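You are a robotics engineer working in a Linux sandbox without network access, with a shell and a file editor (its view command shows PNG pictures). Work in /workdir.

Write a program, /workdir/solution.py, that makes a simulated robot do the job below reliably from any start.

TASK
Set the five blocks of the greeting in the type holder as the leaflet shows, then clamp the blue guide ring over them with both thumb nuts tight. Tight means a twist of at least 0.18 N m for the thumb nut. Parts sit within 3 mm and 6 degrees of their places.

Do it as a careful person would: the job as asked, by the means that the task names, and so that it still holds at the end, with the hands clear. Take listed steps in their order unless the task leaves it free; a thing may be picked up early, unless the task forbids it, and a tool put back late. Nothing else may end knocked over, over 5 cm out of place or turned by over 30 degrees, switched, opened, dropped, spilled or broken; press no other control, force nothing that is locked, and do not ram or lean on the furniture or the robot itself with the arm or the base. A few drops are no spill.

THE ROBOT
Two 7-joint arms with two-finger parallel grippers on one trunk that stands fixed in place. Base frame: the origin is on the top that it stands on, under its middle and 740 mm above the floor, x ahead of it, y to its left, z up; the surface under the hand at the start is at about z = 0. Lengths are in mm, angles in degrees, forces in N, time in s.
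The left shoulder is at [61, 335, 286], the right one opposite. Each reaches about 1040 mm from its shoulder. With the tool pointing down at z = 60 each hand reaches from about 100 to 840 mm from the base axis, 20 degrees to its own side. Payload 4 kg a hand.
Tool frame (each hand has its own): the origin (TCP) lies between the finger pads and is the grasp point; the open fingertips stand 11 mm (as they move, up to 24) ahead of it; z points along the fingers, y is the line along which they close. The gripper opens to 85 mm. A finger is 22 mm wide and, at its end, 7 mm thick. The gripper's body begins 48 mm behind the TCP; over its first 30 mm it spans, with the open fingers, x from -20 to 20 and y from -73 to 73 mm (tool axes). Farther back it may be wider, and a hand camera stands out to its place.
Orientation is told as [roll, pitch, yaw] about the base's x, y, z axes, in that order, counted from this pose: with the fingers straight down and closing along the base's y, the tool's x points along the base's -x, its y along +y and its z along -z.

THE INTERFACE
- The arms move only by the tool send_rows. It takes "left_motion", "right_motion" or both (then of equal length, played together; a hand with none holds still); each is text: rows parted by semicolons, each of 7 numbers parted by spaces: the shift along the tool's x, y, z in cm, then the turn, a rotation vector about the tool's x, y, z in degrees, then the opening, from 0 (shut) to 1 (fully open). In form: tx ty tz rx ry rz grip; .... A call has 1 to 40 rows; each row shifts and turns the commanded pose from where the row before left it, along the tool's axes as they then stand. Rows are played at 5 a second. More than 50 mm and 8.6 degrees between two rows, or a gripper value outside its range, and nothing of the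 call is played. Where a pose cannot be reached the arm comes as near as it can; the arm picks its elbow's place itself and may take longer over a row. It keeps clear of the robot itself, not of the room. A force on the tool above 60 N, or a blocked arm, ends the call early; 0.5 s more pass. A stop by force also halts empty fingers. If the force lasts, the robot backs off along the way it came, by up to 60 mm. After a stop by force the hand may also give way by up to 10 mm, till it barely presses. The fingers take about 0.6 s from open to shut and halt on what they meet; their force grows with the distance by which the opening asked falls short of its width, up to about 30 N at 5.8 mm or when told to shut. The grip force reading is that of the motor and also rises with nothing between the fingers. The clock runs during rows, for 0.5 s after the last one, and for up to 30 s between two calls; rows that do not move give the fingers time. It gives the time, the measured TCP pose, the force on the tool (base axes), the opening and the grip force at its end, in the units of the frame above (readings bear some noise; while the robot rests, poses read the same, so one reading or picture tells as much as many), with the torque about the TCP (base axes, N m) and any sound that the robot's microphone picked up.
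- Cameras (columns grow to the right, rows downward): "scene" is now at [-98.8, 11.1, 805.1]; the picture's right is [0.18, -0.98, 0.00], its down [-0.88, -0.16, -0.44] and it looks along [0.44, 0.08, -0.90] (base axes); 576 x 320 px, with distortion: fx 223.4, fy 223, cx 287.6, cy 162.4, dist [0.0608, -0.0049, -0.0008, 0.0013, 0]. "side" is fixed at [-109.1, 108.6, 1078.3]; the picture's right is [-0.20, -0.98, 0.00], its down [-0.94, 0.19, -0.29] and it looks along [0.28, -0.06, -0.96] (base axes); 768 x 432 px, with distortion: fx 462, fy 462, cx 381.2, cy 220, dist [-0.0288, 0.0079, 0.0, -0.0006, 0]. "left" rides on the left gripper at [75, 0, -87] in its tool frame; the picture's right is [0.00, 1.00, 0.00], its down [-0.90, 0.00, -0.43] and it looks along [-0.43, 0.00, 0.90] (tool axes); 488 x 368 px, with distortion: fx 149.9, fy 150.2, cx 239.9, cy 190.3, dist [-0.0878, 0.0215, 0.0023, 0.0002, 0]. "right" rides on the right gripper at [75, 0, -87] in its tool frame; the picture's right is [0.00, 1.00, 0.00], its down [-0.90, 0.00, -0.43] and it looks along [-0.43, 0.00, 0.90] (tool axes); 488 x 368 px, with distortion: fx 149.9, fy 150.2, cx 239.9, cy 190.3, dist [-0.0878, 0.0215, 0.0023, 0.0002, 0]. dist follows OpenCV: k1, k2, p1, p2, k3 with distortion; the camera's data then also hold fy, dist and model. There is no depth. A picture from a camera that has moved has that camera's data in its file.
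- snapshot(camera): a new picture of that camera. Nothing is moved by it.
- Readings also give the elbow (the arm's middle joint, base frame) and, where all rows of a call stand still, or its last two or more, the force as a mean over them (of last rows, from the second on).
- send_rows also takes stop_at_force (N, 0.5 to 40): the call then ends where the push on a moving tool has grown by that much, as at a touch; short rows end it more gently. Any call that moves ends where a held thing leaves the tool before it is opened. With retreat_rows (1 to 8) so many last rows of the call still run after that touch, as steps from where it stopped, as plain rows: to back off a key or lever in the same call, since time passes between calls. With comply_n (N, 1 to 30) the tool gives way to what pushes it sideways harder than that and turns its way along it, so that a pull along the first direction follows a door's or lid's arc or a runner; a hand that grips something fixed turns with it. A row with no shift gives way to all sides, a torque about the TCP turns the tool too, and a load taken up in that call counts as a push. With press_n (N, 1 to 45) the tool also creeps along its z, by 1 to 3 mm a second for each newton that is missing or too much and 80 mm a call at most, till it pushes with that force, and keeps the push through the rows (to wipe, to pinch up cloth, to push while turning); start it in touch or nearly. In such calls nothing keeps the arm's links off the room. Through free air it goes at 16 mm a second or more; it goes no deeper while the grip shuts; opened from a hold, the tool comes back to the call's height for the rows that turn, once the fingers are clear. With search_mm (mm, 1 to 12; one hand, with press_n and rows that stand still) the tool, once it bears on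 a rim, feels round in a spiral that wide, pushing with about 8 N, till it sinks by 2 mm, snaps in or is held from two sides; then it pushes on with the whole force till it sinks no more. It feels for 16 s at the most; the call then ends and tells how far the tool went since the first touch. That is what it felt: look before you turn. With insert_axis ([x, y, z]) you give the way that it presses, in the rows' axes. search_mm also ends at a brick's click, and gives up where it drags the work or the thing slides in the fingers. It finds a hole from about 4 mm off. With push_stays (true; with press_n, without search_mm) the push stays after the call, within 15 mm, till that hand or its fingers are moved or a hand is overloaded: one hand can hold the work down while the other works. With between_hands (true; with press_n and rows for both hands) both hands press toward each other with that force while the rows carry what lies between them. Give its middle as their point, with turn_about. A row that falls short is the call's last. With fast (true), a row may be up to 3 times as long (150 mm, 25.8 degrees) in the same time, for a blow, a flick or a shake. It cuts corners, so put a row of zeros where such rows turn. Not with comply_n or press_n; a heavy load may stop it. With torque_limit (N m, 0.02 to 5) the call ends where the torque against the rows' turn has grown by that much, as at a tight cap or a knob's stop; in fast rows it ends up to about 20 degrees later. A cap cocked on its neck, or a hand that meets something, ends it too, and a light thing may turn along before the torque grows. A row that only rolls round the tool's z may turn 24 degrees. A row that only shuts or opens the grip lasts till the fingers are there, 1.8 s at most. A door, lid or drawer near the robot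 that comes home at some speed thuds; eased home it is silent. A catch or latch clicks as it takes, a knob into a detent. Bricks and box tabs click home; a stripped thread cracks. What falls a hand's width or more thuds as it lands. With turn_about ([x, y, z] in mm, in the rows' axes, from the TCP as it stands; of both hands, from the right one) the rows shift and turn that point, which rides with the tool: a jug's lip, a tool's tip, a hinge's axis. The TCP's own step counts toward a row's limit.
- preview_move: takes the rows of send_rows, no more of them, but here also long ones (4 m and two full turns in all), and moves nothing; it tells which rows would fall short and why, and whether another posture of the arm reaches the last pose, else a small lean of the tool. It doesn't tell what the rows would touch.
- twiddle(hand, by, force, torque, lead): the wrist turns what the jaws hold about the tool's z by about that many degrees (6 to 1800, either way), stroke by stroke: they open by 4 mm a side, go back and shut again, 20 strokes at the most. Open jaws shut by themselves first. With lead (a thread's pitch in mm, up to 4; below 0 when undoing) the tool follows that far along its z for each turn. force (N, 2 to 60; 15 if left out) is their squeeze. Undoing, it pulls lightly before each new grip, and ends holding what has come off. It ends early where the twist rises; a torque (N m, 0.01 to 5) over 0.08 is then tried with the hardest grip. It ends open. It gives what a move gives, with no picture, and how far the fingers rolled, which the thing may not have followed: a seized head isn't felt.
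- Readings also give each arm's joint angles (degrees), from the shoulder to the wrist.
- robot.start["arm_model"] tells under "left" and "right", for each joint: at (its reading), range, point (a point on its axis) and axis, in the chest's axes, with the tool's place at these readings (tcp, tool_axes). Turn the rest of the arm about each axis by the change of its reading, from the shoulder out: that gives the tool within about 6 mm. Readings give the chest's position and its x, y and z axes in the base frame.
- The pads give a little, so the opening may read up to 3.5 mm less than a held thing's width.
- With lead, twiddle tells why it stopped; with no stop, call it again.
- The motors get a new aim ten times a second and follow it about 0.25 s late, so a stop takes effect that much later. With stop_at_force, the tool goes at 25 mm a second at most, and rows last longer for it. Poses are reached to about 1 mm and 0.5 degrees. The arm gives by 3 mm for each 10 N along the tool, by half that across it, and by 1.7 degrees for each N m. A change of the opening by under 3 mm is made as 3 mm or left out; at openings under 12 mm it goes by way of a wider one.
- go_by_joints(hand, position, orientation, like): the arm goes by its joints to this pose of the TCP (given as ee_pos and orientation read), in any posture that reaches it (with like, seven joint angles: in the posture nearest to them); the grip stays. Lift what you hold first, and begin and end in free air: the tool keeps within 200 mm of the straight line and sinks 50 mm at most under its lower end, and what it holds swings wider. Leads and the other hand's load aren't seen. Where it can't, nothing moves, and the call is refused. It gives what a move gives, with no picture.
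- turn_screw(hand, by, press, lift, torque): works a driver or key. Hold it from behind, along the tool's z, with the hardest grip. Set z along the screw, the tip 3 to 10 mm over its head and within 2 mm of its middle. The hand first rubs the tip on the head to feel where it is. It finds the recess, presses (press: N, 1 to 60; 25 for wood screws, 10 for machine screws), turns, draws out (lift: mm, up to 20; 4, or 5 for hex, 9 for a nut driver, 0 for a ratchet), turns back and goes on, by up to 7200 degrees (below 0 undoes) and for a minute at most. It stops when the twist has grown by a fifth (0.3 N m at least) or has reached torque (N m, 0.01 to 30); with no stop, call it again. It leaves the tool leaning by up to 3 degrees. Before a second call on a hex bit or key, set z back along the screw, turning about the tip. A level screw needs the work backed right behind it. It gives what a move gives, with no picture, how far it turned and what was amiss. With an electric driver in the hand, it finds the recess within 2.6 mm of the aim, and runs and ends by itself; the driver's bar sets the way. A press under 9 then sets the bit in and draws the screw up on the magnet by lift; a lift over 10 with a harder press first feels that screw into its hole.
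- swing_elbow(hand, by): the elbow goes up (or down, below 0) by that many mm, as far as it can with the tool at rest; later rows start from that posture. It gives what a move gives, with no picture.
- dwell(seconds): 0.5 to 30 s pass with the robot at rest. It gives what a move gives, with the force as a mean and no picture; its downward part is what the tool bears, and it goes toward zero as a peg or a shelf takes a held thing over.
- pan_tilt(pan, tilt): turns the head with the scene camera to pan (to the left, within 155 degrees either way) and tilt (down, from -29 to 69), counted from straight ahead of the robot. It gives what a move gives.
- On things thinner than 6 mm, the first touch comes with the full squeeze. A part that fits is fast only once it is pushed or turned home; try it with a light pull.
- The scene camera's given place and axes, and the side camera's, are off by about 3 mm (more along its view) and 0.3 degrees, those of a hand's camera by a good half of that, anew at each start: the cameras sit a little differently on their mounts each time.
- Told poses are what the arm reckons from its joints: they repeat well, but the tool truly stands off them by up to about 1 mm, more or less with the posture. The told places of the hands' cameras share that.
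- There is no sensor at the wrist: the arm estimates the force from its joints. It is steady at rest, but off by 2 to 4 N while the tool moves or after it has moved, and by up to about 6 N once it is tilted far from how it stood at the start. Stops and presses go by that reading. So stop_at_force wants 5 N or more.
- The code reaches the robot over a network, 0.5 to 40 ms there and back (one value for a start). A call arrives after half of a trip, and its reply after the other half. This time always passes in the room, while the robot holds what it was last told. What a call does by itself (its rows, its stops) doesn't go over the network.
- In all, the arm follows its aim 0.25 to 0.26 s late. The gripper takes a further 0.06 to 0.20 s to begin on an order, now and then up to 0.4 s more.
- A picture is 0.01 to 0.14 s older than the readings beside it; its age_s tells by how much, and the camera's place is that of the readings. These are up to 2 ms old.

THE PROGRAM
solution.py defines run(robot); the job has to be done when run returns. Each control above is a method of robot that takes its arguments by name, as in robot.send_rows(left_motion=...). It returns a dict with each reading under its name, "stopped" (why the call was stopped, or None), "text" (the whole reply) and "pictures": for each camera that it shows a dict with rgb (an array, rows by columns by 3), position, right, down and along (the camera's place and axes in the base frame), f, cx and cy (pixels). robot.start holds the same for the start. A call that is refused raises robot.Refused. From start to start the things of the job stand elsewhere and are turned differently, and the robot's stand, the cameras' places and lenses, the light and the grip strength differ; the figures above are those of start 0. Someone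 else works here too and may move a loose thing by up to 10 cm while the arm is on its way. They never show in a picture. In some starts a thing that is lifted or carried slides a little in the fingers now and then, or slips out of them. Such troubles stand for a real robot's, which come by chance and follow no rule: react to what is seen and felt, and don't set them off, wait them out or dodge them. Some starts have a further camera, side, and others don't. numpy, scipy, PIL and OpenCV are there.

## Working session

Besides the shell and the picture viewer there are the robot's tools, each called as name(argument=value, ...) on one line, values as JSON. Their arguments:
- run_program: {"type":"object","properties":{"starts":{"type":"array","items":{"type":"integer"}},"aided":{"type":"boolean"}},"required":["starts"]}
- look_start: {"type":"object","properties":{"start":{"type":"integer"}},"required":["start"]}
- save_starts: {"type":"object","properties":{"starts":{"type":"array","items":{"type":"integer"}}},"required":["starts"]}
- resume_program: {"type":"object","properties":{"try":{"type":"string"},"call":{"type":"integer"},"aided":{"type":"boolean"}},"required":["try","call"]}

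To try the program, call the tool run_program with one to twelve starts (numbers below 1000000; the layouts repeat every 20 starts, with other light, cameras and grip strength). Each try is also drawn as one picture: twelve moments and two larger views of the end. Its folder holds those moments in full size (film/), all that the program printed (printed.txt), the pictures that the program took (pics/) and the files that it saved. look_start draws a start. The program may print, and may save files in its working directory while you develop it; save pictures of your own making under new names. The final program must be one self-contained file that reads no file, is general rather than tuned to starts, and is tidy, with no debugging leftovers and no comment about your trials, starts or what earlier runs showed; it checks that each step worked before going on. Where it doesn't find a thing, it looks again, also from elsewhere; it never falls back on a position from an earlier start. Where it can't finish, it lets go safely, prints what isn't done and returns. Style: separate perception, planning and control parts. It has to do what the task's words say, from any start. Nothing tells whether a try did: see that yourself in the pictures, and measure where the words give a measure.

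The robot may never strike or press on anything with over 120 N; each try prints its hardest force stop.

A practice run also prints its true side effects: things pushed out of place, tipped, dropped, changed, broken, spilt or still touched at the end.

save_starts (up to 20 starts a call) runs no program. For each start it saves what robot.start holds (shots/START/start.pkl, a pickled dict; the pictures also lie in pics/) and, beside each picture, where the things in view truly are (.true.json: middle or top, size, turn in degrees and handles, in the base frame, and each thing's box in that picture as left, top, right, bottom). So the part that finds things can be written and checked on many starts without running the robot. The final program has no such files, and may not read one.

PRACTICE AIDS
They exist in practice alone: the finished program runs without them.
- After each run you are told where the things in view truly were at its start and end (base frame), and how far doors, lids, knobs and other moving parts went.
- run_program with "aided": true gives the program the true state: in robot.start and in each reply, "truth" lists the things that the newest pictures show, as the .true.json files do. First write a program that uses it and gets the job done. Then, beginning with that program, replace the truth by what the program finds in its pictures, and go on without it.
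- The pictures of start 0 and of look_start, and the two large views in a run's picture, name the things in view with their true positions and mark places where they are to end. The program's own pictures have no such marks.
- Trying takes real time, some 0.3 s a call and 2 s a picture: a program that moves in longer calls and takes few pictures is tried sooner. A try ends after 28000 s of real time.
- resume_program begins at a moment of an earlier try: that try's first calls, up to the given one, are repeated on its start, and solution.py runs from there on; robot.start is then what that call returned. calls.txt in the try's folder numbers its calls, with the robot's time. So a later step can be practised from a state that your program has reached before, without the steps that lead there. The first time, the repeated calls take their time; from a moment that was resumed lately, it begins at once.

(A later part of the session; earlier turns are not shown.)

```bash
cd /workdir && cat src/e_world.py
```

```text
# ======================================================================================
# Perception: what is known to be where
# ======================================================================================

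CLOSE_RANGE = 235.0         # from farther than this a small thing is noted but not told apart
GOOD_MISFIT, SURE_MISFIT = 0.15, 0.09
SEAT_TOLERANCE = 2.2
RING_FREEDOM = np.array([30.0, 30.0, 10.0, 3.0, 3.0, 30.0])
REST_POINTS = np.array([(x, y, REST_TOP) for x in (26, -26) for y in range(-45, 46, 5)], float)
HALF_TURN = Pose.level((0, 0, 0), 180.0)


@dataclass(eq=False)
class Thing:
    kind: str               # a block's name, "nut", "ring", "rest", "holder" or "unknown"
    pose: Pose
    view: View = None       # the close view that the pose was last measured in; without one the thing is only a hint
    radius: float = 0.0     # of an unknown thing
    sureness: float = 0.0   # that a block's print is read the right way up; of other things, that they are there
    placed: bool = False
    astray: bool = False    # it may lie anyhow, so that one picture doesn't tell its pose
    visits: int = 0

    def doubt(self):
        self.view, self.placed, self.astray, self.visits = None, False, True, 0


def reading_sureness(view, name, pose, misfit):
    """How much better a block fits this way round than the other; below zero if it fits worse."""
    return 2 * np.log(fit_standing(view, name, pose @ HALF_TURN, (True,))[1] / misfit)


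def identify(view, island):
    """(kind, pose, misfit) of the upright block or nut that best explains an island or a part of it."""
    found = []
    centre = view.on_level(island.pixels.mean(0), BLOCK_HEIGHT)
    for likeness, name, pose in glyph_guesses(view, centre, island.radius)[:2]:
        if likeness > 0.65:
            found.append((name, *fit_standing(view, name, pose)))
    brass = island.pixels[(view.masks["brass"][island.pixels[:, 1], island.pixels[:, 0]] > 0.5) | (island.radius < 20)]
    if len(brass) > 25:
        pose = Pose(view.on_level(brass.mean(0), NUT_HEIGHT - 3) - UP * (NUT_HEIGHT / 2 - 3))
        found.append(("nut", *fit_standing(view, "nut", pose, (False, False, True))))
    note("identify", island.centre.round(), int(island.area), [(k, round(m, 3)) for k, _, m in found])  #dbg
    return min(found, key=lambda f: f[2], default=(None, None, 1.0))


def is_close(view, point, extra=0.0):
    """Whether a hand's camera looks down on a point from near by."""
    sight = point - view.camera.p
    return view.tool is not None and np.linalg.norm(sight) < CLOSE_RANGE + extra and apart(point, view.camera.p) < extra - 1.15 * sight[2]


def level_at(pose, z):
    return Pose.level((*pose.p[:2], z), pose.yaw)


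def rest_shown(view, pose):
    """How much wood a picture shows in the place of a ring's rest that stands under this pose."""
    return view.mask_at("warm", level_at(pose, 0.0)(REST_POINTS)).mean()


def level_ring(view, pose):
    """For a ring that lies about level on the table or on its rest, the exact pose; else None."""
    z = RING_THICK + REST_TOP * (pose.p[2] > (10.0 if rest_shown(view, pose) > 0.3 else 14.0))
    slack = 8.0 if view.camera is view.told else 3.5
    return level_at(pose, z) if pose.tilt < 3.5 and abs(pose.p[2] - z) < slack else None


def upper_face(kind):
    if kind == "ring":
        return RING_POINTS
    return corners(kind)[corners(kind)[:, 2] > 0] * [0.7, 0.7, 1.0]


def is_gone(view, thing):
    """Whether the picture shows bare table in the place of a small thing."""
    if np.linalg.norm(thing.pose.p - view.camera.p) > (400 if view.tool else 1400):
        return False
    spread = 5.0 if thing.kind != "unknown" and view.tool else 14.0
    points = thing.pose.p + np.array([(x, y, 0) for x in (-1, -0.5, 0, 0.5, 1) for y in (-1, -0.5, 0, 0.5, 1)]) * spread
    return view.mask_at("table", points).min() > 0.5


def has_left(views, thing):
    """Whether the pictures show neither a part's upper face nor another part over it."""
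    points = thing.pose(upper_face(thing.kind))
    shown = np.concatenate([view.mask_at("print", points)[view.sees(points)] for view in views])
    return shown.size > 0 and shown.mean() < 0.85


def sits_at(views, kind, pose):
    """Whether the pictures show a block or the ring in just this pose."""
    if kind == "ring":
        found = fit_ring(views, pose, RING_FREEDOM)
        return found is not None and np.linalg.norm(pose.step_to(found) / [1, 1, 1, 1.3, 1.3, 1.3]) < SEAT_TOLERANCE
    marks = [find_mark(view, kind, pose, 4.0) for view in views if view.sees(pose(upper_face(kind))).all()]
    note("sits", kind, [(round(likeness, 2), shift[:2].round(1).tolist()) for likeness, shift in marks])  #dbg
    return bool(marks) and all(likeness > 0.65 and np.linalg.norm(shift) < SEAT_TOLERANCE for likeness, shift in marks)


class World:
    """The things on the table, kept up to date by every picture that it is shown."""

    def __init__(self, leaflet):
        self.leaflet = leaflet
        self.things = []
        self.shunned = []       # tool poses in which taking a thing has not worked
        self.table = np.zeros(table_map(20.0).shape[:2], bool)

    def all(self, kind, placed=False):
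        return [t for t in self.things if t.kind == kind and t.placed == placed]

    def one(self, kind, placed=False):
        return next(iter(self.all(kind, placed)), None)

    @property
    def holder(self):
        return self.one("holder")

    @property
    def to_do(self):
        return list((Counter(PARTS) - Counter(t.kind for t in self.things if t.placed)).elements())

    @property
    def missing(self):
        """The kinds of the things that are not accounted for."""
        return list((Counter(("holder", *PARTS)) - Counter(t.kind for t in self.things if t.placed or t.view)).elements())

    @property
    def fallen(self):
        """Strays that have not been measured yet."""
        return [t for t in self.things if t.astray and t.view is None]

    @property
    def is_clamped(self):
        return self.one("nut", placed=True) is not None

    def forget(self, things):
        self.things = [t for t in self.things if t not in things]

    def replace(self, thing):
        self.forget([t for t in self.things if t.kind == thing.kind])
        self.things.append(thing)

    def on_table(self, points, margin):
        """Whether points lie well inside the hull of the table that has been seen, and not behind the leaflet's foot."""
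        sides = ConvexHull(table_map(20.0)[self.table][:, :2]).equations
        along, behind, _ = np.moveaxis(self.leaflet.inverse()(points), -1, 0)
        inside = (np.asarray(points)[..., :2] @ sides[:, :2].T + sides[:, 2]).max(-1) < -margin
        return inside & ((behind < 0) | (np.abs(along) > LEAFLET_WIDTH / 2 + 0.6 * behind))

    def observe_table(self, view):
        self.table |= ndimage.binary_opening(view.mask_at("table", table_map(20.0)) > 0.9, np.ones((3, 3)))

    def observe(self, view, held=None):
        self.observe_table(view)
        if view.tool is not None:
            self.observe_leaflet(view)
        self.observe_holder(view)
        if held != "ring" and not self.one("ring", placed=True):
            self.observe_ring(view)
        self.observe_small_things(view)

    def observe_leaflet(self, view):
        def foot(eye):
            edges = Edges.line((15 - LEAFLET_WIDTH / 2, 0, 0), (LEAFLET_WIDTH / 2 - 15, 0, 0), (0, -1, 0), PAPER, 5.0)
            return edges.only(np.linalg.norm(edges.points - eye, axis=1) < 300)

        if len(foot(self.leaflet.inverse()(view.camera.p)).points) > 30:
            fit = fit_edges([view], foot, self.leaflet, np.array([10.0, 10.0, 0.01, 0.01, 0.01, 1.0]))
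            if fit.share > 0.7 and fit.count > 25:
                self.leaflet = fit.pose

    def fit_holder(self, view, pose):
        shape = partial(holder_shape, ringed=bool(self.one("ring", placed=True)))
        fit = fit_edges([view.blinded(view.blind + view.masks["print"])], shape, level_at(pose, 0.0), ON_TABLE, (9, 5, 3, 1.5, 1.5))
        note("holder fit", ps(fit.pose), round(fit.share, 2), fit.count, round(fit.spread))  #dbg
        return fit

    def observe_holder(self, view):
        holder = self.holder
        if holder and is_close(view, holder.pose.p, 30.0) and view.sees(holder.pose(PLATE_POINTS)).sum() > 2:
            fit = self.fit_holder(view, holder.pose)
            if fit.is_sure:
                self.move_holder(fit.pose, view)
            if fit.share > 0.6 or fit.share > 0.4 and slide(fit.pose, holder.pose) < 1.5:
                return
            holder.view, holder.sureness = None, 0.0
        elif holder and view.mask_at("table", holder.pose(PLATE_POINTS)).mean() > 0.45:
            holder.view, holder.sureness = None, 0.0
        elif holder and holder.view:
            return
        for guess, score in guess_holder(view):
            fit = self.fit_holder(view, guess) if is_close(view, guess.p, 30.0) else None
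            sure = fit is not None and fit.is_sure
            elsewhere = holder is None or apart(guess.p, holder.pose.p) > 12 and score > holder.sureness
            if sure or elsewhere and score > 1.33:
                if holder is None:
                    self.things.append(Thing("holder", guess))
                self.move_holder(fit.pose if sure else guess, view if sure else None, score)
                return

    def move_holder(self, pose, view, sureness=0.0):
        """The holder keeps the way round that it had, and what is in it goes along."""
        holder = self.holder
        if abs(wrap(pose.yaw - holder.pose.yaw)) > 90:
            pose = pose @ HALF_TURN
        for thing in self.things:
            if thing.placed:
                thing.pose = pose @ holder.pose.inverse() @ thing.pose
        holder.pose, holder.view, holder.sureness, holder.visits = pose, view, sureness, 0

    def observe_ring(self, view):
        ring = self.one("ring")
        guesses = [guess for guess in guess_ring(view, REST_TOP + RING_THICK) if self.on_table(guess.p, 30.0)]
        if ring and ring.astray:
            if ring.view is None and guesses and apart(ring.pose.p, guesses[0].p) > 60:
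                ring.pose = guesses[0]
            return
        shown = ring is not None and view.sees(ring.pose(RING_POINTS)).mean() > 0.6
        if shown and view.mask_at("table", ring.pose(RING_POINTS)).mean() > 0.5:
            self.forget([ring])
            ring, shown = None, False
        for guess in ([ring.pose] if shown else []) + guesses:
            pose = is_close(view, guess.p, 30.0) and fit_ring([view], guess, RING_FREEDOM)
            pose = pose and level_ring(view, pose)
            if pose:
                self.move_ring(view, Thing("ring", pose, view))
                return
        if guesses and (ring is None or shown and view.mask_at("blue", ring.pose(RING_POINTS)).mean() < 0.5):
            self.move_ring(view, Thing("ring", guesses[0], visits=ring.visits if ring else 0))

    def move_ring(self, view, ring):
        """The rest is known from the ring that lies on it."""
        self.replace(ring)
        rest = self.one("rest")
        if rest is None or rest_shown(view, ring.pose) > max(rest_shown(view, rest.pose), 0.3):
            self.replace(Thing("rest", level_at(ring.pose, 0.0)))

    def observe_small_things(self, view):
        small = [t for t in self.things if t.kind in SMALL + ("unknown",)]
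        self.forget([t for t in small if not t.placed and t not in self.fallen and is_gone(view, t)])
        known = self.all("rest") + [t for t in self.things if t.kind in SMALL and (t.placed or (t.view if t.astray else self.track(view, t)))]
        for _ in range(3):
            count = len(known)
            for island in small_things(view, [points for thing in known for points in thing_hulls(thing, 1.15)]):
                if not self.on_table(island.centre, 15.0) or not island.whole:
                    continue
                kind, pose, misfit = identify(view, island) if is_close(view, island.centre) else (None, None, 1.0)
                if misfit < self.tolerated_misfit(kind):
                    known.append(self.add_part(view, kind, pose, misfit))
                elif view.tool is None or is_close(view, island.centre, 70.0):
                    self.add_unknown(view, island)
            if len(known) == count:
                break

    def tolerated_misfit(self, kind):
        """A find has to fit well if the thing is thought to be elsewhere, or if anything may lie anyhow.
        One picture doesn't tell whether a fallen nut is upside down."""
        if kind not in self.to_do or kind == "nut" and any(thing.kind == kind for thing in self.fallen):
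            return 0.0
        return GOOD_MISFIT if kind in self.missing and not self.fallen else SURE_MISFIT

    def track(self, view, thing):
        """Measure a known part anew where it was. Tells whether it is still there."""
        if not (is_close(view, thing.pose.p) and view.sees(thing.pose(corners(thing.kind)), 0.0).all()):
            return False
        pose, misfit = fit_standing(view, thing.kind, thing.pose)
        step = thing.pose.step_to(pose)
        note("track", thing.kind, step[[0, 1, 5]].round(1), round(misfit, 3))  #dbg
        if misfit > GOOD_MISFIT or np.linalg.norm(step[:3]) > 5 or abs(step[5]) > 6:
            return False
        self.update_part(view, thing, pose, misfit)
        return True

    @staticmethod
    def update_part(view, thing, pose, misfit):
        thing.pose, thing.view, thing.visits = pose, view, 0
        if thing.kind != "nut" and thing.sureness < 2:
            thing.sureness += reading_sureness(view, thing.kind, pose, misfit)
            note("sureness", thing.kind, round(thing.sureness, 2))  #dbg
            if thing.sureness < 0:
                thing.pose, thing.sureness = pose @ HALF_TURN, -thing.sureness

    def add_part(self, view, kind, pose, misfit):
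        thing = Thing(kind, pose)
        self.update_part(view, thing, pose, misfit)
        self.forget([t for t in self.things if t.kind in SMALL and not t.placed and thing_solids(thing)[0].distance(t.pose.p) < 5])
        self.forget([t for t in self.all("unknown") if apart(t.pose.p, pose.p) < 8 + half_size(kind)[0]])
        self.forget(self.all(kind) if kind != "nut" else [])
        self.things.append(thing)
        return thing

    def add_unknown(self, view, island):
        ring = self.one("ring")
        if ring and apart(ring.pose.p, island.centre) < 62 and not is_close(view, island.centre):
            return
        if self.holder and np.all(np.abs(self.holder.pose.inverse()(island.centre)[:2]) < np.array(PLATE) / 2):
            return
        parts = view.shadow([t.pose(corners(t.kind) * 1.3) for t in self.things if t.kind in SMALL])
        if parts[island.pixels[:, 1], island.pixels[:, 0]].mean() > 0.6:
            return
        thing = next((t for t in self.all("unknown") if apart(t.pose.p, island.centre) < 22), None)
        if thing is None:
            self.things.append(Thing("unknown", Pose(island.centre), radius=min(island.radius, 30.0), sureness=island.shore))
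            return
        if is_close(view, island.centre):
            thing.pose, thing.radius = Pose(island.centre), min(island.radius, 30.0)
        thing.sureness += island.shore

    def check_placed(self, views):
        """Doubt the parts in the holder that the pictures don't show in their seats."""
        for thing in self.things:
            if thing.placed and not sits_at(views, thing.kind, thing.pose):
                thing.doubt()

    def free_covered_seats(self):
        """The middle row and the ring have to come off again if a part that goes in before them is not in its seat."""
        for thing in self.things:
            if thing.placed and thing.kind in ("lovely", "ring") and set(self.to_do) & set(PARTS[:PARTS.index(thing.kind)]):
                thing.placed, thing.astray, thing.view = False, True, self.holder.view

    def sort_out(self, views, centre):
        """Account for the missing parts round a point, from pictures taken on all sides of it."""
        near = [t for t in self.things if t.kind in PARTS + ("unknown",) and apart(t.pose.p, centre) < STRAY_RANGE]
        for thing in near:
            measured = thing.view or thing.placed and not self.is_clamped
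            lost = thing.kind in SMALL and not thing.placed and thing.view not in views and apart(thing.pose.p, centre) < STRAY_RANGE / 2
            if measured and (thing.astray or lost or has_left(views, thing)):
                thing.doubt()
        while thing := self.find_seated(views) or self.find_stray(views, centre):
            hints = [t for t in self.all(thing.kind) + self.all("unknown") if t.view is None]
            self.forget([t for t in hints if t in near or t.astray or t.kind == thing.kind != "nut"])
            self.things.append(thing)
            note("found", thing.kind, ps(thing.pose), thing.placed, thing.astray)  #dbg
        for thing in self.things:
            if thing.astray and thing.view is views[0] and apart(thing.pose.p, centre) > STRAY_RANGE / 2:
                thing.doubt()

    def find_seated(self, views):
        """A missing block, or the ring, that sits where it belongs; or None."""
        for kind in self.missing if self.holder and self.holder.view in views else ():
            if kind in SEATS and sits_at(views, kind, self.holder.pose @ SEATS[kind]):
                return Thing(kind, self.holder.pose @ SEATS[kind], placed=True)
        return None

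    def find_stray(self, views, centre):
        """The missing part that explains most of what no known thing does, or None."""
        known = [t for t in self.things if t.view or t.placed or t.kind in ("holder", "rest")]
        results = {kind: StraySearch(views, kind, centre, known, self.on_table).run() for kind in dict.fromkeys(self.missing) if kind != "holder"}
        if not any(results.values()):
            return None
        kind = max(filter(results.get, results), key=lambda k: results[k][0])
        pose = results[kind][1]
        if kind == "ring":
            pose = fit_ring(views, pose, RING_FREEDOM) or pose
            level = level_ring(views[0], pose)
            return Thing(kind, level or pose, views[0], astray=level is None)
        standing = level_at(pose, half_size(kind)[2])
        if pose.tilt < 5 and abs(pose.p[2] - standing.p[2]) < 2.5:
            for thing in (Thing(kind, standing), Thing(kind, standing @ HALF_TURN)):
                if self.track(views[0], thing):
                    return thing
        return Thing(kind, pose, views[0], astray=True)
```

```bash
cd /workdir && cat dev/dbg.py; grep -h -i "sound\|crack\|thud\|click" runs/02[1]_*/printed.txt runs/01[789]_*/printed.txt | cut -c1-160 | sed 's/\[[0-9]*\]//' | sort | uniq -c | sort -rn | head; cat /tmp/t20.txt | grep -c . ; grep NONE /tmp/t20.txt
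```

```text
import pickle, time
np.set_printoptions(suppress=True, linewidth=200, precision=2)
QUIET = []
LOG = {'n': 0, 'calls': 0, 'truth': None, 't0': time.time(), 'robot': None}
def note(*a):
    if not QUIET: print('   [%d]' % LOG['calls'], *a)
def show(a, tag=''):
    r = a.reply; e = a.aim.step_to(a.pose)
    print('%-8s' % tag, a.pose.p.round(1), 'err', e.round(1), 'F', r[a.side+'_wrist_force'], 'w', a.opening, 'q', r[a.side+'_joint angles'], (a.stopped or '')[:90], r['t'])
def packed(v):
    d = dict(v.__dict__); d['rgb'] = d['rgb'].astype(np.float16); d.pop('masks', None)
    for k in ('told', 'camera', 'tool'):
        if d[k] is not None: d[k] = (d[k].p, d[k].R)
    return d
def keep(v, name):
    pickle.dump(packed(v), open(name+'.pkl', 'wb')); return v
def load(name):
    d = pickle.load(open(name, 'rb')); v = View.__new__(View); d['rgb'] = balanced(d['rgb'].astype(np.float32))
    for k in ('told', 'camera', 'tool'):
        if d[k] is not None: d[k] = Pose(*d[k])
    d.setdefault('blind', np.zeros(d['rgb'].shape[:2], np.uint8))
    v.__dict__.update(d); return v
def log_view(v):
    v.truth = LOG['truth']
    keep(v, 'v%03d' % LOG['calls']); note('view', v.tool.p.round() if v.tool else '')
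def true(r, name):
    t = [t for t in r['truth'] if t['name'].startswith({'a': 'shortest', 'nut': 'thumb', 'ring': 'guide', 'holder': 'type h', 'rest': 'ring rest'}.get(name, name))]
    return [Pose.level(x['centre'], x['yaw']) for x in t]
def ps(P): return '%s yaw %.2f tilt %.2f' % (P.p.round(2), P.yaw, P.tilt)
def report(world):
    note('leaflet', ps(world.leaflet))
    for t in world.things: note('thing', t.kind, ps(t.pose), t.view is not None, round(t.sureness, 2))
def flat(o):
    if isinstance(o, Pose): return ('Pose', o.p, o.R)
    if isinstance(o, View): return ('View',)
    if isinstance(o, (Thing, World, Arm, Load, Grasp, Cell, Job)): return ('obj', type(o).__name__, {k: flat(v) for k, v in o.__dict__.items() if k not in ('robot', 'reply', 'troubles')})
    if isinstance(o, list): return [flat(v) for v in o]
    if isinstance(o, dict): return {k: flat(v) for k, v in o.items()}
    return o
def unflat(o, robot):
    if isinstance(o, tuple) and o and isinstance(o[0], str):
        if o[0] == 'Pose': return Pose(*o[1:])
        if o[0] == 'View': return View.__new__(View)
        if o[0] == 'obj':
            x = globals()[o[1]].__new__(globals()[o[1]]); x.__dict__.update({k: unflat(v, robot) for k, v in o[2].items()})
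            if o[1] in ('Arm', 'Cell'): x.robot = robot
            if o[1] == 'Job': x.troubles = (Setback, robot.Refused)
            return x
    if isinstance(o, list): return [unflat(v, robot) for v in o]
    if isinstance(o, dict): return {k: unflat(v, robot) for k, v in o.items()}
    return o
def checkpoint(job):
    pickle.dump(flat(job), open('cp%03d.pkl' % LOG['calls'], 'wb')); print('== checkpoint', LOG['calls'], job.to_do[:1], 'real %.0f' % (time.time()-LOG['t0']))
class Counted:
    def __init__(self, robot): self.robot = robot; self.start = robot.start; self.Refused = robot.Refused
    def __getattr__(self, name):
        f = getattr(self.robot, name)
        def call(**k):
            LOG['calls'] += 1
            r = f(**k)
            if r.get('stopped') and "row's line" not in r['stopped']: note('STOP', r['stopped'][:200])
            if name == 'snapshot' and r.get('truth'): LOG['truth'] = r['truth']
            for line in r.get('text', '').split('\n'):
                if any(w in line.lower() for w in ('sound', 'heard', 'thud', 'crack', 'click')): note('SOUND', line[:200])
            for key in r:
                if 'sound' in key or 'hear' in key or 'micro' in key: note('SOUND', key, r[key])
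            return r
        return call
plain_run = run
def run(robot):
    plain_run(Counted(robot))
def peek(arm, tag=''):
    v = arm.snapshot(); log_view(v); note('peek', tag, arm.opening, arm.reply[arm.side + '_wrist_force'])
12
```

```bash
cd /workdir && cat src/b_view.py
```

```text
# ======================================================================================
# Perception: pictures, and fitting the edges of a known shape to them
# ======================================================================================

TABLE_COLOUR = np.array([72.0, 100.0, 107.0], np.float32)


def balanced(rgb):
    """The picture with its colours scaled so that the table has its usual colour."""
    smooth = cv2.GaussianBlur(rgb, (0, 0), 2.0)[::3, ::3].reshape(-1, 3)
    red, green, blue = smooth.T
    table = smooth[(green - red > 0.085 * (green + red + 20)) & (blue < 1.35 * green) & (blue > 0.8 * green)]
    return rgb * (TABLE_COLOUR / np.median(table, 0)) if len(table) > 200 else rgb


class View:
    """A picture with its camera. For a hand's camera it also holds the tool's pose."""

    def __init__(self, picture, tool=None, opening=None):
        self.rgb = balanced(np.asarray(picture["rgb"], np.float32))
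        self.told = Pose(picture["position"], np.array([picture[k] for k in ("right", "down", "along")]).T)
        self.camera = self.told
        self.focal = np.array([picture["f"], picture.get("fy", picture["f"])], float)
        self.middle = np.array([picture["cx"], picture["cy"]], float)
        self.dist = np.array(picture.get("dist", np.zeros(5)), float)
        self.tool, self.opening = tool, opening
        self.blind = np.zeros(self.rgb.shape[:2], np.uint8)

    @cached_property
    def masks(self):
        red, green, blue = np.moveaxis(cv2.GaussianBlur(self.rgb, (0, 0), 0.8), -1, 0)
        greenish = green - red > 0.065 * (green + red + 20)
        deep_blue = (blue > 1.28 * green + 3) & (blue > 1.5 * red + 8)
        warm = red - blue > 0.05 * (red + blue + 20)
        grey = ~greenish & ~deep_blue & ~warm
        masks = {"table": greenish & (blue < 1.26 * green) & (blue > red), "blue": deep_blue, "warm": warm,
                 "brass": (red - blue > 0.36 * (red + blue + 20)) & (green > 0.62 * red),
                 "paper": grey & (green > 105), "dark": grey & (green < 115),
                 "print": ndimage.binary_dilation(warm | deep_blue, iterations=2)}
        return {name: mask.astype(np.float32) for name, mask in masks.items()}

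    def mask_at(self, name, points):
        """How much of a colour the picture shows at these points; none outside the picture."""
        pixels = self.project(points)
        shown = ndimage.map_coordinates(self.masks[name], [pixels[..., 1], pixels[..., 0]], order=1)
        return shown * self.within(pixels, 0)

    def remount(self, mount):
        """Apply a correction of the camera's place on the hand (shift and turn in the tool's axes)."""
        self.camera = self.told.nudged(np.r_[self.tool.R @ mount[:3], self.tool.R @ mount[3:]])
        return self

    def project(self, points):
        q = (np.asarray(points, float) - self.camera.p) @ self.camera.R
        depth = np.maximum(q[..., 2], 1e-3)
        x, y = q[..., 0] / depth, q[..., 1] / depth
        k1, k2, p1, p2, k3 = self.dist
        r = np.minimum(x * x + y * y, 6.0)
        gain = 1 + r * (k1 + r * (k2 + r * k3))
        bent = [x * gain + 2 * p1 * x * y + p2 * (r + 2 * x * x), y * gain + p1 * (r + 2 * y * y) + 2 * p2 * x * y]
        return np.stack(bent, -1) * self.focal + self.middle

    def rays(self, pixels):
        pixels = np.asarray(pixels, float)
        flat = ((pixels - self.middle) / self.focal).reshape(-1, 1, 2)
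        xy = cv2.undistortPointsIter(flat, np.eye(3), self.dist, None, None, (cv2.TERM_CRITERIA_COUNT, 20, 0))
        xy = xy.reshape(pixels.shape)
        return np.concatenate([xy, np.ones_like(xy[..., :1])], -1) @ self.camera.R.T

    def on_level(self, pixels, z):
        rays = self.rays(pixels)
        return self.camera.p + rays * ((z - self.camera.p[2]) / np.minimum(rays[..., 2:], -1e-6))

    def sample(self, pixels):
        pixels = np.asarray(pixels, np.float32)
        return cv2.remap(self.rgb, pixels[..., 0], pixels[..., 1], cv2.INTER_CUBIC, borderMode=cv2.BORDER_REPLICATE)

    def within(self, pixels, border=2):
        size = np.array(self.rgb.shape[1::-1]) - 1
        return np.all((pixels >= border) & (pixels <= size - border), -1)

    def shadow(self, hulls):
        """The pixels that the convex hulls of some point sets cover."""
        mask = np.zeros_like(self.blind)
        for points in hulls:
            if np.all((points - self.camera.p) @ self.camera.R[:, 2] > 10):
                cv2.fillConvexPoly(mask, cv2.convexHull(np.round(self.project(points)).astype(np.int32)), 1)
        return mask

    def hide(self, hulls):
        """Mark what a held thing keeps the camera from seeing."""
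        self.blind = cv2.dilate(self.shadow(hulls), np.ones((7, 7), np.uint8))

    def blinded(self, blind):
        """The same picture with other pixels ruled out."""
        view = copy.copy(self)
        view.blind = np.broadcast_to(blind, self.blind.shape).astype(np.uint8)
        return view

    def sees(self, points, margin=2.0):
        """Which points lie in the picture and are not hidden by the camera's own gripper or its load."""
        points = np.asarray(points, float)
        pixels = self.project(points)
        seen = self.within(pixels) & (ndimage.map_coordinates(self.blind, [pixels[..., 1], pixels[..., 0]], order=0) == 0)
        if self.tool is not None:
            seen &= ~self.behind_gripper(points, margin)
        return seen

    def behind_gripper(self, points, margin):
        to_tool = self.tool.inverse()
        eye, local = to_tool(self.camera.p), to_tool(points)
        hidden = np.zeros(local.shape[:-1], bool)
        for low, high in gripper_boxes(self.opening):
            hidden |= crosses_box(eye, local, low - margin, high + margin)
        return hidden


def gripper_boxes(opening):
    """Boxes in the tool's frame that hold the fingers, their links and the gripper's body."""
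    half, tip = opening / 2, finger_reach(opening)
    boxes = [([-38, -45, -150], [38, 45, -72]), ([-20, -40, -72], [20, 40, -46])]
    for low, high in (([-11, half, tip - 38], [11, half + 7.5, tip]),
                      ([-14, half + 1, tip - 52], [14, half + 30, tip - 36]),
                      ([-20, min(half, 12), -80], [20, max(half + 31, 52), tip - 48])):
        boxes += [(low, high), ([low[0], -high[1], low[2]], [high[0], -low[1], high[2]])]
    return [(np.array(low, float), np.array(high, float)) for low, high in boxes]


def crosses_box(eye, points, low, high):
    """Whether the lines from the eye to the points pass through an axis-parallel box."""
    way = points - eye
    way = np.where(np.abs(way) < 1e-9, 1e-9, way)
    a, b = (low - eye) / way, (high - eye) / way
    enter, leave = np.minimum(a, b).max(-1), np.maximum(a, b).min(-1)
    return (enter < leave) & (enter < 1) & (leave > 0)


@dataclass
class Edges:
    """Points on a shape's level edges with their outward normals, and the mix of red, green and
    blue that is higher inside the edge than outside."""
    points: np.ndarray
    normals: np.ndarray
    mix: np.ndarray

    @staticmethod
    def line(a, b, normal, mix, spacing=3.0):
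        count = max(2, int(np.linalg.norm(np.subtract(b, a)) / spacing) + 1)
        return Edges(np.linspace(a, b, count), np.tile(np.array(normal, float), (count, 1)), np.tile(mix, (count, 1)))

    @staticmethod
    def circle(centre, radius, mix, spacing=2.5):
        """A negative radius makes a hole."""
        count = max(12, int(2 * np.pi * abs(radius) / spacing))
        out = np.array([heading(a) for a in np.arange(count) * 360.0 / count])
        return Edges(centre + abs(radius) * out, np.sign(radius) * out, np.tile(mix, (count, 1)))

    @staticmethod
    def rectangle(length, width, z, mix, corner, spacing=3.0):
        a, b = length / 2, width / 2
        sides = []
        for s in (1, -1):
            sides.append(Edges.line((corner - a, s * b, z), (a - corner, s * b, z), (0, s, 0), mix, spacing))
            sides.append(Edges.line((s * a, corner - b, z), (s * a, b - corner, z), (s, 0, 0), mix, spacing))
        return Edges.join(sides)

    @staticmethod
    def join(parts):
        return Edges(*(np.vstack([getattr(e, k) for e in parts]) for k in ("points", "normals", "mix")))

    def only(self, keep):
        return Edges(self.points[keep], self.normals[keep], self.mix[keep])

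    def facing(self, eye):
        """Tangent of the angle at which the eye looks onto the wall under each edge point."""
        sight = eye - self.points
        return (sight * self.normals).sum(1) / np.maximum(sight[:, 2], 1.0)


@dataclass
class EdgeHits:
    """Where the points of a shape's edges were found in a view."""
    view: View
    points: np.ndarray
    pixels: np.ndarray
    normals: np.ndarray
    weights: np.ndarray
    sought: int

    def misses(self, pose):
        return ((self.view.project(pose(self.points)) - self.pixels) * self.normals).sum(1)


def find_edges(view, shape, pose, reach):
    """Search up to `reach` pixels across each visible edge point for the strongest fitting step."""
    edges = shape(pose.inverse()(view.camera.p))
    edges = edges.only(view.sees(pose(edges.points)))
    if len(edges.points) == 0:
        return EdgeHits(view, edges.points, np.zeros((0, 2)), np.zeros((0, 2)), np.zeros(0), 0)
    at = view.project(pose(edges.points))
    along = view.project(pose(edges.points + 0.1 * np.cross(UP, edges.normals))) - at
    along /= np.linalg.norm(along, axis=1, keepdims=True) + 1e-12
    across = along[:, ::-1] * [1, -1]
    outward = view.project(pose(edges.points + 0.1 * edges.normals)) - at
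    across *= np.sign((across * outward).sum(1, keepdims=True))
    step, pad = 0.25, 8
    offsets = np.arange(-round(reach / step) - pad, round(reach / step) + pad + 1) * step
    line = at[:, None] + across[:, None] * offsets[:, None]
    colour = np.mean([view.sample(line + k * along[:, None]) for k in (-1, 0, 1)], 0)
    profile = np.einsum("nkc,nc->nk", colour, edges.mix)
    fall = -ndimage.gaussian_filter1d(profile, 0.55 / step, axis=1, order=1)[:, pad:-pad] / step
    offsets = offsets[pad:-pad]
    peak = np.argmax(fall * (1 - 0.4 * (offsets / reach) ** 2), 1)
    rows = np.arange(len(peak))
    for _ in range(3):
        peak = np.clip(peak, 1, len(offsets) - 2)
        before, here, after = (fall[rows, peak + k] for k in (-1, 0, 1))
        peak = peak + (after > here) - (before > here)
    peak = np.clip(peak, 1, len(offsets) - 2)
    before, here, after = (fall[rows, peak + k] for k in (-1, 0, 1))
    good = (here >= before) & (here >= after) & (here > 2.5)
    offset = offsets[peak] + step * 0.5 * (after - before) / np.maximum(2 * here - before - after, 1e-6)
    pixels = at + across * offset[:, None]
    return EdgeHits(view, edges.points[good], pixels[good], across[good], np.minimum(here[good] / 8, 1), len(at))


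def solve(residuals, size, steps=4):
    """Robust Gauss-Newton from zero. `residuals` gives (data, prior) in units of their scatter."""
    x = np.zeros(size)
    for _ in range(steps):
        data, prior = residuals(x)
        now = np.r_[data, prior]
        slopes = np.array([np.r_[residuals(x + 0.01 * e)] - now for e in np.eye(size)]).T / 0.01
        weight = np.r_[1 / np.sqrt(1 + (data / 1.5) ** 2), np.ones(len(prior))]
        x = x - np.linalg.lstsq(slopes * weight[:, None], now * weight, rcond=None)[0]
    return x


ON_TABLE = np.array([30.0, 30.0, 0.3, 0.05, 0.05, 30.0])     # how freely a fit may shift and turn a thing
EDGE_SCATTER = 0.3                                            # pixels


@dataclass
class Fit:
    pose: Pose
    share: float        # of the visible edge points, those that lie where the pose puts them
    count: int
    spread: float       # of those points across their main direction, in mm

    @property
    def is_sure(self):
        return self.share > 0.6 and self.count > 50 and self.spread > 20


def fit_edges(views, shape, pose, freedom=ON_TABLE, reaches=(6, 3, 1.5, 1.5)):
    start = pose
    for reach in reaches:
        hits = [find_edges(view, shape, pose, reach) for view in views]
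        scatter = max(EDGE_SCATTER, reach / 5)

        def residuals(x):
            moved = pose.nudged(x)
            return np.concatenate([h.misses(moved) * h.weights for h in hits]) / scatter, start.step_to(moved) / freedom

        pose = pose.nudged(solve(residuals, 6))
    close = np.vstack([h.points[np.abs(h.misses(pose)) < 0.7] for h in hits])
    spread = np.sqrt(max(np.linalg.eigvalsh(np.cov(close[:, :2].T))[0], 0.0)) if len(close) > 3 else 0.0
    return Fit(pose, len(close) / max(1, sum(h.sought for h in hits)), len(close), spread)


def fit_mount(views, shape, pose):
    """Find how the camera really sits on the hand, from views of one thing with the hand turned differently."""
    mount, start = np.zeros(6), pose
    mount_freedom = np.array([2.0, 2.0, 2.0, 0.15, 0.15, 0.05])
    for reach in (6, 3, 1.5, 1.5):
        hits = [find_edges(view.remount(mount), shape, pose, reach) for view in views]
        scatter = max(EDGE_SCATTER, reach / 5)

        def residuals(x):
            moved = pose.nudged(x[:6])
            for view in views:
                view.remount(mount + x[6:])
            return (np.concatenate([h.misses(moved) * h.weights for h in hits]) / scatter,
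                    np.r_[start.step_to(moved) / ON_TABLE, (mount + x[6:]) / mount_freedom])

        x = solve(residuals, 12)
        pose, mount = pose.nudged(x[:6]), mount + x[6:]
    for view in views:
        view.remount(mount)
    return mount, fit_edges(views, shape, pose, reaches=(1.5,))


NOT_TEAL = np.array([1.0, -0.8, -0.2])
BRIGHT = np.array([0.34, 0.33, 0.33])
BLUE = np.array([-0.3, -0.7, 1.0])
PAPER = np.array([1.0, -0.4, 0.0])
PLATE_POINTS = np.array([(x, y, PLATE_TOP) for x in (-65, -35, 0, 35, 65) for y in (-33, 33)], float)
RING_POINTS = np.array([(RING_OUTER + RING_INNER) / 2 * heading(a) for a in range(0, 360, 30)])
TAB_POINTS = np.array([(s * x, y, 0) for s in (1, -1) for x in (50, 56, 62, 68) for y in (-11, -7, 7, 11)], float)


def holder_shape(eye, ringed=False):
    """The plate's outline as it stands against the table, and the collars unless the ring hides them."""
    top, foot = (Edges.rectangle(*PLATE, z, NOT_TEAL, 9.0) for z in (PLATE_TOP, 0.0))
    rim = Edges.join([top.only(top.facing(eye) < 0.02), foot.only(foot.facing(eye) > (0.1 if ringed else np.inf))])

    def sight_at(z):
        return rim.points + (eye - rim.points) * ((z - rim.points[:, 2]) / (eye[2] - rim.points[:, 2]))[:, None]

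    hidden = np.zeros(len(rim.points), bool)
    for z in (COLLAR_TOP, COLLAR_TOP + RING_THICK, STUD_TOP) if ringed else (COLLAR_TOP,):
        x, y, _ = np.abs(sight_at(z)).T
        hidden |= np.hypot(x - STUD_X, y) < COLLAR_RADIUS + 3.5
        if ringed and z < STUD_TOP:
            hidden |= (np.hypot(x, y) < RING_OUTER + 3) | ((x < TAB_END + 3) & (y < TAB_WIDTH / 2 + 3))
    collars = [Edges.circle(np.array([x, 0.0, COLLAR_TOP]), COLLAR_RADIUS, BRIGHT, 2.0) for x in (STUD_X, -STUD_X)]
    return Edges.join([rim.only(~hidden)] + ([] if ringed else collars))


def ring_shape(eye):
    """The ring's origin is in its upper face."""
    outer = Edges.circle(np.zeros(3), RING_OUTER, BLUE)
    parts = [outer.only(np.abs(outer.points[:, 1]) > TAB_WIDTH / 2 + 3), Edges.circle(np.zeros(3), -RING_INNER, BLUE)]
    for s in (1, -1):
        parts.append(Edges.line((s * TAB_END, -8, 0), (s * TAB_END, 8, 0), (s, 0, 0), BLUE, 2.0))
        for y in (TAB_WIDTH / 2, -TAB_WIDTH / 2):
            parts.append(Edges.line((s * 47, y, 0), (s * 68, y, 0), (0, np.sign(y), 0), BLUE, 2.0))
    edges = Edges.join(parts)
    holes = [Edges.circle(np.array([s * STUD_X, 0.0, 0.0]), -HOLE_RADIUS, BLUE, 1.3) for s in (1, -1)]
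    return Edges.join([edges.only(edges.facing(eye) < 0.02)] + holes)


def fit_ring(views, guess, freedom):
    """The ring's pose, or None. Its circles fit however it is turned, so the turn is taken from the tabs."""
    def tabs_shown(pose):
        return np.concatenate([view.mask_at("blue", pose(TAB_POINTS))[view.sees(pose(TAB_POINTS))] for view in views])

    pose = fit_edges(views, ring_shape, guess, freedom, (10, 6, 3)).pose
    turned = [pose @ Pose.level((0, 0, 0), yaw) for yaw in sorted(range(-90, 90, 3), key=abs)]
    fit = fit_edges(views, ring_shape, max(turned, key=lambda p: np.sum(tabs_shown(p) - 0.5)), freedom)
    tabs = tabs_shown(fit.pose)
    note("ring fit", ps(fit.pose), round(fit.share, 2), fit.count, round(fit.spread), len(tabs), tabs.sum().round(1))  #dbg
    return fit.pose if fit.is_sure and fit.share > 0.72 and len(tabs) > 7 and tabs.mean() > 0.8 else None
```

```bash
cd /workdir && cut -c1-200 src/c_block.py
```

```text
# ======================================================================================
# Perception: blocks and nuts, by drawing the part and comparing the drawing with the picture
# ======================================================================================

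GLYPH_STEP = 0.5
GLYPH_SHADES = " .+#"
GLYPHS = {
    "a": """
|              |
|    .......   |
|  .+##++++#+  |
| .+###+...#+. |
| .###+.   ..  |
| .####.       |
| .####++..    |
| .####++##+.  |
| .####..+###+ |
| .###+  .####.|
| .####   +###.|
| +####. .+###.|
|.+####+++###+ |
|.+++++.+++++. |
""",
    "have": """
|                                                     .... |
|                                                    +###+ |
|                                                   .####. |
|                                                   .####  |
|                                                   .####  |
|                                                   .####  |
|    ....      ...         .      ......       ......####  |
|  .+###++.  .+##.  ..++++++.  +####+###.    .+###+++####  |
| +###++###. .+##.   .+####+  +####. .+#+.  .+###++++####  |
|.###+  +###. .+#.   .+###+   +###.   .++.  .###+.  .####  |
|+###.  ####+  +#+. .+####.  .####.        .+###+.  .+###  |
|+###+.+####+  .+#+..+###+   .####+....   ..+###+....####  |
|.+##++######.  .++++####.   .#####++++++...+###+...+####  |
|......+#####.   ++++###+    .+###+++####+..+###+...+####. |
|       ####+.   .######.    .+###...+####..+###+...+####  |
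|      .####+    .+####+      ####. .+####...###+.  .###+  |
|      +###+      .####.     .####+..+####. .####. .+####  |
|.+++++###+       .###+      .####+++####+..+####+..+####+ |
|.++++++++         .#+       .+++++++++++.  ++++++...+++#+.|
|   .               .                ...        ..         |
|                                                          |
|                                                          |
|                                                          |
|                                                          |
""",
    "heart": """
|    ..+++.       ..++...    |
|   .+#####++.   .+######+   |
|  .#########+  +#########+  |
|  ###########+++##########. |
| +########################+ |
| +#########################.|
| +#########################.|
| +#########################.|
| .########################+ |
|  +#######################. |
|   +#####################+  |
|   .####################+   |
|     +#################+    |
|      +###############+     |
|       +############+.      |
|        .##########+        |
|         .+#######+         |
|           +#####.          |
|            +###.           |
|             +#+            |
|             .+.            |
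|                            |
""",
    "day": """
|                                              |
|                               ......         |
|                              .+###++.        |
|                              .+####.         |
|                               +###+          |
|                               +###+          |
|                               +###+          |
| ....   ......     ........    +####+....     |
|.++++. .++##++.  .+#######+.  .+####+++##+.   |
|.+##+. .+####++..+####+.+##+. .+###+..+####.  |
| .+++.  +####+..+####+   .+.   +###+   .####. |
|  +++. .+###+.  +####.         +###+    +###+ |
|  .+#+..####+   .####++...    .+###+    +###+ |
|  .+##+####+.   .#####+##++.  .+###+.   +###+ |
|   .+######+    .####+.+####. .+###+.   +###+ |
|   .+#####+.    +####.  +###+..+###+.  .+###+ |
|    .+####+.    .####.  +####..+###+.  .+###. |
|    .+####.     +####+..+####..+####.  +###+. |
|     .+##+.    .+#####+#####++++####+++###+.  |
|      +##+     .++++++++##++..++###++###++.   |
|      .+#.                     ..........     |
|      .+#+                                    |
|       .++. ...                               |
|        +++++++                               |
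|        .++###+                               |
|         ..+..                                |
""",
    "lovely": """
|                                                                        |
|                 ....                                              ...  |
|                +###+.                                            ++#++.|
|               .+###+.                                           .+####.|
|                +###.                                             +###+ |
|                +###.                                             +###+ |
|               .+###.                                             +###+ |
| ...   ......  .+###.       ..      ...     .         ......      +###+ |
|.+#+. .++####+..+###.   .+#+##++   .+#+.   .+####+. .+######+..  .+###+ |
|.##+.  .#####+..+###.  .+###++##+. .+#+.   .#####+..+###++####+. .+###+ |
| .#+   .####+. .+###.  +###. .###+  .#+.   .####+  +###+..+###+. .+###+ |
|  ++.  +####.. .+###. .####. .####.  +#+   +####. .+###+..+####. .+###+.|
|  ++. .+###+.. .+###. .####+.+####+  .#+  .####+  .####+..+####+..+###+ |
|  .++..####... .+###. .+####+#####.  .++. +###+.  .####+..+####+..+###+ |
|   ++++###+... .+###.  ...++.+####.   .+++####.   .####+..+####+..+###+ |
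|   .+#####.    .+###.         ####.    +#####+     +###+  .####+..+###+ |
|    +####+.    .+###.        .####.    .#####.     +###+  .####.  +###+ |
|    .####.     .+###+        +###+      +###+      .###+..+###+   +###+.|
|     +##+.    .+#####. ...+++###+       .###.       +###++###+.  .#####.|
|     .#+.     .+####+....+++##+.         +#+         .++++++.    .+++++.|
|     .++.      ..        ....                                           |
|      ++.   ..                                                          |
|      .++.  ++                                                          |
|       .++.+#+.                                                         |
|        +####+.                                                         |
|         ++++.                                                          |
""",
}

PIXEL_BLUR = 0.75
FACES = [(axis, sign) for axis in range(3) for sign in (1, -1)]


def glyph(name, blur):
    """Ink cover of a block's face and a little more, blurred by so many mm."""
    rows = GLYPHS[name].strip("\n").split("\n")
    ink = np.array([[GLYPH_SHADES.index(c) for c in row.strip("|")] for row in rows], np.float32) / 3
    face = np.array([BLOCK_WIDTH, BLOCK_LENGTH[name]]) / GLYPH_STEP
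    margins = [(int(m), int(m)) for m in (face - ink.shape) / 2 + 2]
    return ndimage.gaussian_filter(np.pad(ink, margins), blur / GLYPH_STEP)


def shade_steps(place, count):
    """Weights that blend so many shades along a place that runs from -1 to 1."""
    return np.maximum(1 - np.abs((np.clip(place, -1, 1) + 1) / 2 * (count - 1) - np.arange(count)[:, None]), 0)


class Patch:
    """The pixels round a part, in two colour channels in which the ground behind it is blank.
    On a mixed ground, what lies just outside the part's outline is taken to go on behind it."""

    def __init__(self, view, kind, pose, mixed=False, border=4):
        self.view, self.kind = view, kind
        outline = view.project(pose(corners(kind)))
        size = np.array(view.rgb.shape[1::-1]) - 1
        low = np.clip(np.floor(outline.min(0)) - border, 0, size).astype(int)
        high = np.clip(np.ceil(outline.max(0)) + border, 0, size).astype(int)
        pixels = np.mgrid[low[0]:high[0] + 1, low[1]:high[1] + 1].reshape(2, -1).T
        sides = ConvexHull(outline).equations
        outside = (pixels @ sides[:, :2].T + sides[:, 2]).max(1)
        pixels, outside = pixels[outside < border], outside[outside < border]
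        self.usable = (outside < 0).sum() > 40 and (outside > 2.2).sum() > 10
        if not self.usable:
            return
        self.rays = view.rays(pixels)
        self.flat = (self.rays @ view.camera.R)[:, :2] * view.focal[0]
        colour = view.rgb[pixels[:, 1], pixels[:, 0]]
        ground = np.flatnonzero(outside > 2.2)
        blank = np.median(colour[ground], 0) + 1.0
        self.values = colour @ np.linalg.qr(np.c_[blank, [1.0, 0.0, 0.0], [0.0, 1.0, 0.0]])[0][:, 1:]
        self.behind = self.values[ground[cKDTree(pixels[ground]).query(pixels)[1]]] * mixed
        self.strength = np.sqrt((self.values[outside < 0] ** 2).mean())
        self.pixel_size = (pose.p - view.camera.p) @ view.camera.R[:, 2] / view.focal[0]
        if kind in BLOCK_LENGTH:
            self.ink = glyph(kind, 0.6 * PIXEL_BLUR * self.pixel_size)

    def flatten(self, points):
        q = (points - self.view.camera.p) @ self.view.camera.R
        return q[:, :2] / q[:, 2:] * self.view.focal[0]

    def cover(self, outline):
        """How much of each pixel a convex outline covers."""
        q = self.flatten(outline)
        sides = np.roll(q, -1, 0) - q
        inward = sides[:, ::-1] * [-1, 1] / (np.linalg.norm(sides, axis=1, keepdims=True) + 1e-9)
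        inward *= np.sign(inward[0] @ (q.mean(0) - q[0]))
        inside = (self.flat @ inward.T - (q * inward).sum(1)) / PIXEL_BLUR
        if len(q) > 4:
            return ndtr(inside.min(1))
        inside = ndtr(inside)
        return np.maximum(inside[:, 0] + inside[:, 2] - 1, 0) * np.maximum(inside[:, 1] + inside[:, 3] - 1, 0)

    def draw_block(self, pose):
        """Layers whose colours are left open: a few shades on each face, and the marks on top of them."""
        half = half_size(self.kind)
        eye, rays = pose.inverse()(self.view.camera.p), self.rays @ pose.R
        faces, marks = [], []
        for axis, sign in FACES:
            if sign * eye[axis] <= half[axis]:
                continue
            face = np.insert(np.array([(-1.0, -1.0), (1.0, -1.0), (1.0, 1.0), (-1.0, 1.0)]), axis, sign, 1)
            cover = self.cover(pose(face * half))
            towards = np.minimum(sign * rays[:, axis], -1e-3) * sign
            spot = eye + rays * ((sign * half[axis] - eye[axis]) / towards)[:, None]
            along, printed = (2 if axis == 0 else 0), (axis, sign) == (2, 1)
            faces += list(cover * shade_steps(spot[:, along] / half[along], 3 if printed else 2))
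            if printed:
                middle = (np.array(self.ink.shape) - 1) / 2
                at = [middle[0] - spot[:, 1] / GLYPH_STEP, middle[1] + spot[:, 0] / GLYPH_STEP]
                marks.append(cover * ndimage.map_coordinates(self.ink, at, order=1))
        return faces, marks

    def draw_nut(self, pose):
        eye = pose.inverse()(self.view.camera.p)
        up, down = UP * NUT_HEIGHT / 2, UP * (NUT_HEIGHT / 2 - NUT_HEAD)
        rim = np.array([heading(bearing(eye) + a) for a in np.arange(-90, 270, 10)])
        reach = np.degrees(np.arccos(min(NUT_RADIUS / max(np.hypot(*eye[:2]), 1e-6), 1.0)))
        near = np.array([heading(bearing(eye) + a) for a in np.linspace(-1, 1, 15) * max(reach, 1.0)])
        far = np.array([heading(bearing(eye) + 180 + a) for a in np.linspace(-1, 1, 23) * (180 - max(reach, 2.0))])
        top = self.cover(pose(NUT_RADIUS * rim + up))
        whole = self.cover(pose(np.vstack([NUT_RADIUS * near + down, NUT_RADIUS * far + up]))) if reach > 3 else top
        middle, *ends = self.flatten(pose(np.array([up, up + NUT_RADIUS * rim[0], up + NUT_RADIUS * rim[9]])))
        across, along = np.linalg.lstsq(np.transpose(ends - middle), (self.flat - middle).T, rcond=None)[0]
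        faces = [*(top * shade_steps(along, 2)), *(np.maximum(whole - top, 0) * shade_steps(across, 4))]
        return faces, [top * np.clip(across, -1, 1), self.cover(pose(NUT_BORE * rim[::2] + up))]

    def residuals(self, pose):
        faces, marks = self.draw_nut(pose) if self.kind == "nut" else self.draw_block(pose)
        layers = np.array(faces + marks).T
        values = self.values - self.behind * (1 - np.sum(faces, 0))[:, None]
        colours = np.linalg.solve(layers.T @ layers + 1e-2 * np.eye(layers.shape[1]), layers.T @ values)
        return values - layers @ colours

    def misfit(self, pose):
        """What the drawing leaves unexplained, as a share of what is there."""
        return float(np.sqrt((self.residuals(pose) ** 2).mean()) / max(self.strength, 1.0))


def fit_standing(view, kind, pose, mixed=(False, True)):
    """Refine the pose of an upright block or nut. Gives the pose and the misfit."""
    start, freedom = pose, np.array([30.0, 30.0, 0.02, 0.01, 0.01, 0.01 if kind == "nut" else 30.0])
    for ground in mixed:
        patch = Patch(view, kind, pose, ground)
        if not patch.usable:
            return pose, 1.0
        scatter = 0.12 * patch.strength + 2.0
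        pose = pose.nudged(solve(lambda x: (patch.residuals(pose.nudged(x)).ravel() / scatter,
                                            start.step_to(pose.nudged(x)) / freedom), 6))
    return pose, patch.misfit(pose)


def inkiness(colour):
    """About zero for bare wood in any light, and higher where it is printed."""
    red, green, blue = np.moveaxis(colour, -1, 0)
    return np.maximum((red - green - 0.36 * (red - blue)) / (red + green + 20), -0.05)


def find_mark(view, kind, pose, reach):
    """Look for a block's print or a nut's bore in the plane of its upper face. Gives the likeness and the shift in that plane."""
    face = pose @ Pose(UP * half_size(kind)[2])
    blur = 0.8 * np.linalg.norm(face.p - view.camera.p) / view.focal[0]
    if kind == "nut":
        mark = ndtr((NUT_BORE - GLYPH_STEP * np.hypot(*np.mgrid[-12:13, -12:13])) / blur)
    else:
        mark = glyph(kind, blur)[4:-4, 4:-4]
    ys, xs = (spaced(GLYPH_STEP * size / 2 + reach, GLYPH_STEP) for size in mark.shape)
    colour = view.sample(view.project(face(np.stack([*np.meshgrid(xs, -ys), np.zeros((len(ys), len(xs)))], -1))))
    shown = -np.log(colour[..., :2].sum(-1) + 30) if kind == "nut" else inkiness(colour)
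    likeness = cv2.matchTemplate(shown.astype(np.float32), mark.astype(np.float32), cv2.TM_CCOEFF_NORMED)
    likeness = cv2.resize(likeness, None, fx=5, fy=5, interpolation=cv2.INTER_CUBIC)
    row, column = np.unravel_index(likeness.argmax(), likeness.shape) - (np.array(likeness.shape) - 1) / 2
    return float(likeness.max()), np.array([column, -row, 0.0]) * GLYPH_STEP / 5


def glyph_guesses(view, centre, radius):
    """(likeness, name, pose) of upright blocks near a point of the plane of their faces, the best first."""
    line = np.arange(-int(radius + 24), int(radius + 24) + 1.0)
    square = np.stack([*np.meshgrid(line, -line), np.zeros((len(line), len(line)))], -1)
    pixels = view.project(centre + square)
    red, green, _ = np.moveaxis(view.sample(pixels), -1, 0)
    redness = np.maximum((red - green) / (red + green + 20), 0.05).astype(np.float32)
    redness += np.random.default_rng(0).normal(0, 0.01, redness.shape).astype(np.float32)
    blur = 0.8 * np.linalg.norm(centre - view.camera.p) / view.focal[0]
    inks = {name: cv2.resize(glyph(name, blur), None, fx=GLYPH_STEP, fy=GLYPH_STEP, interpolation=cv2.INTER_AREA) for name in GLYPHS}
    best, middle = {}, (len(line) - 1) / 2
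    for yaw in np.arange(0.0, 180.0, 7.5):
        turned = cv2.warpAffine(redness, cv2.getRotationMatrix2D((middle, middle), -yaw, 1.0), redness.shape, borderMode=cv2.BORDER_REFLECT)
        for name, ink in inks.items():
            for flip in (0, 2):
                likeness = cv2.matchTemplate(turned, np.rot90(ink, flip).copy(), cv2.TM_CCOEFF_NORMED)
                rows, columns = np.indices(likeness.shape) + (np.array(ink.shape)[:, None, None] - 1) / 2 - middle
                at = np.unravel_index(np.argmax(likeness - (np.hypot(rows, columns) > radius)), likeness.shape)
                if likeness[at] > best.get(name, (0.0,))[0]:
                    place = centre + turn(UP * yaw) @ [columns[at], -rows[at], -BLOCK_HEIGHT / 2]
                    best[name] = (float(likeness[at]), name, Pose.level(place, yaw + 90 * flip))
    return sorted(best.values(), key=lambda guess: -guess[0])
```

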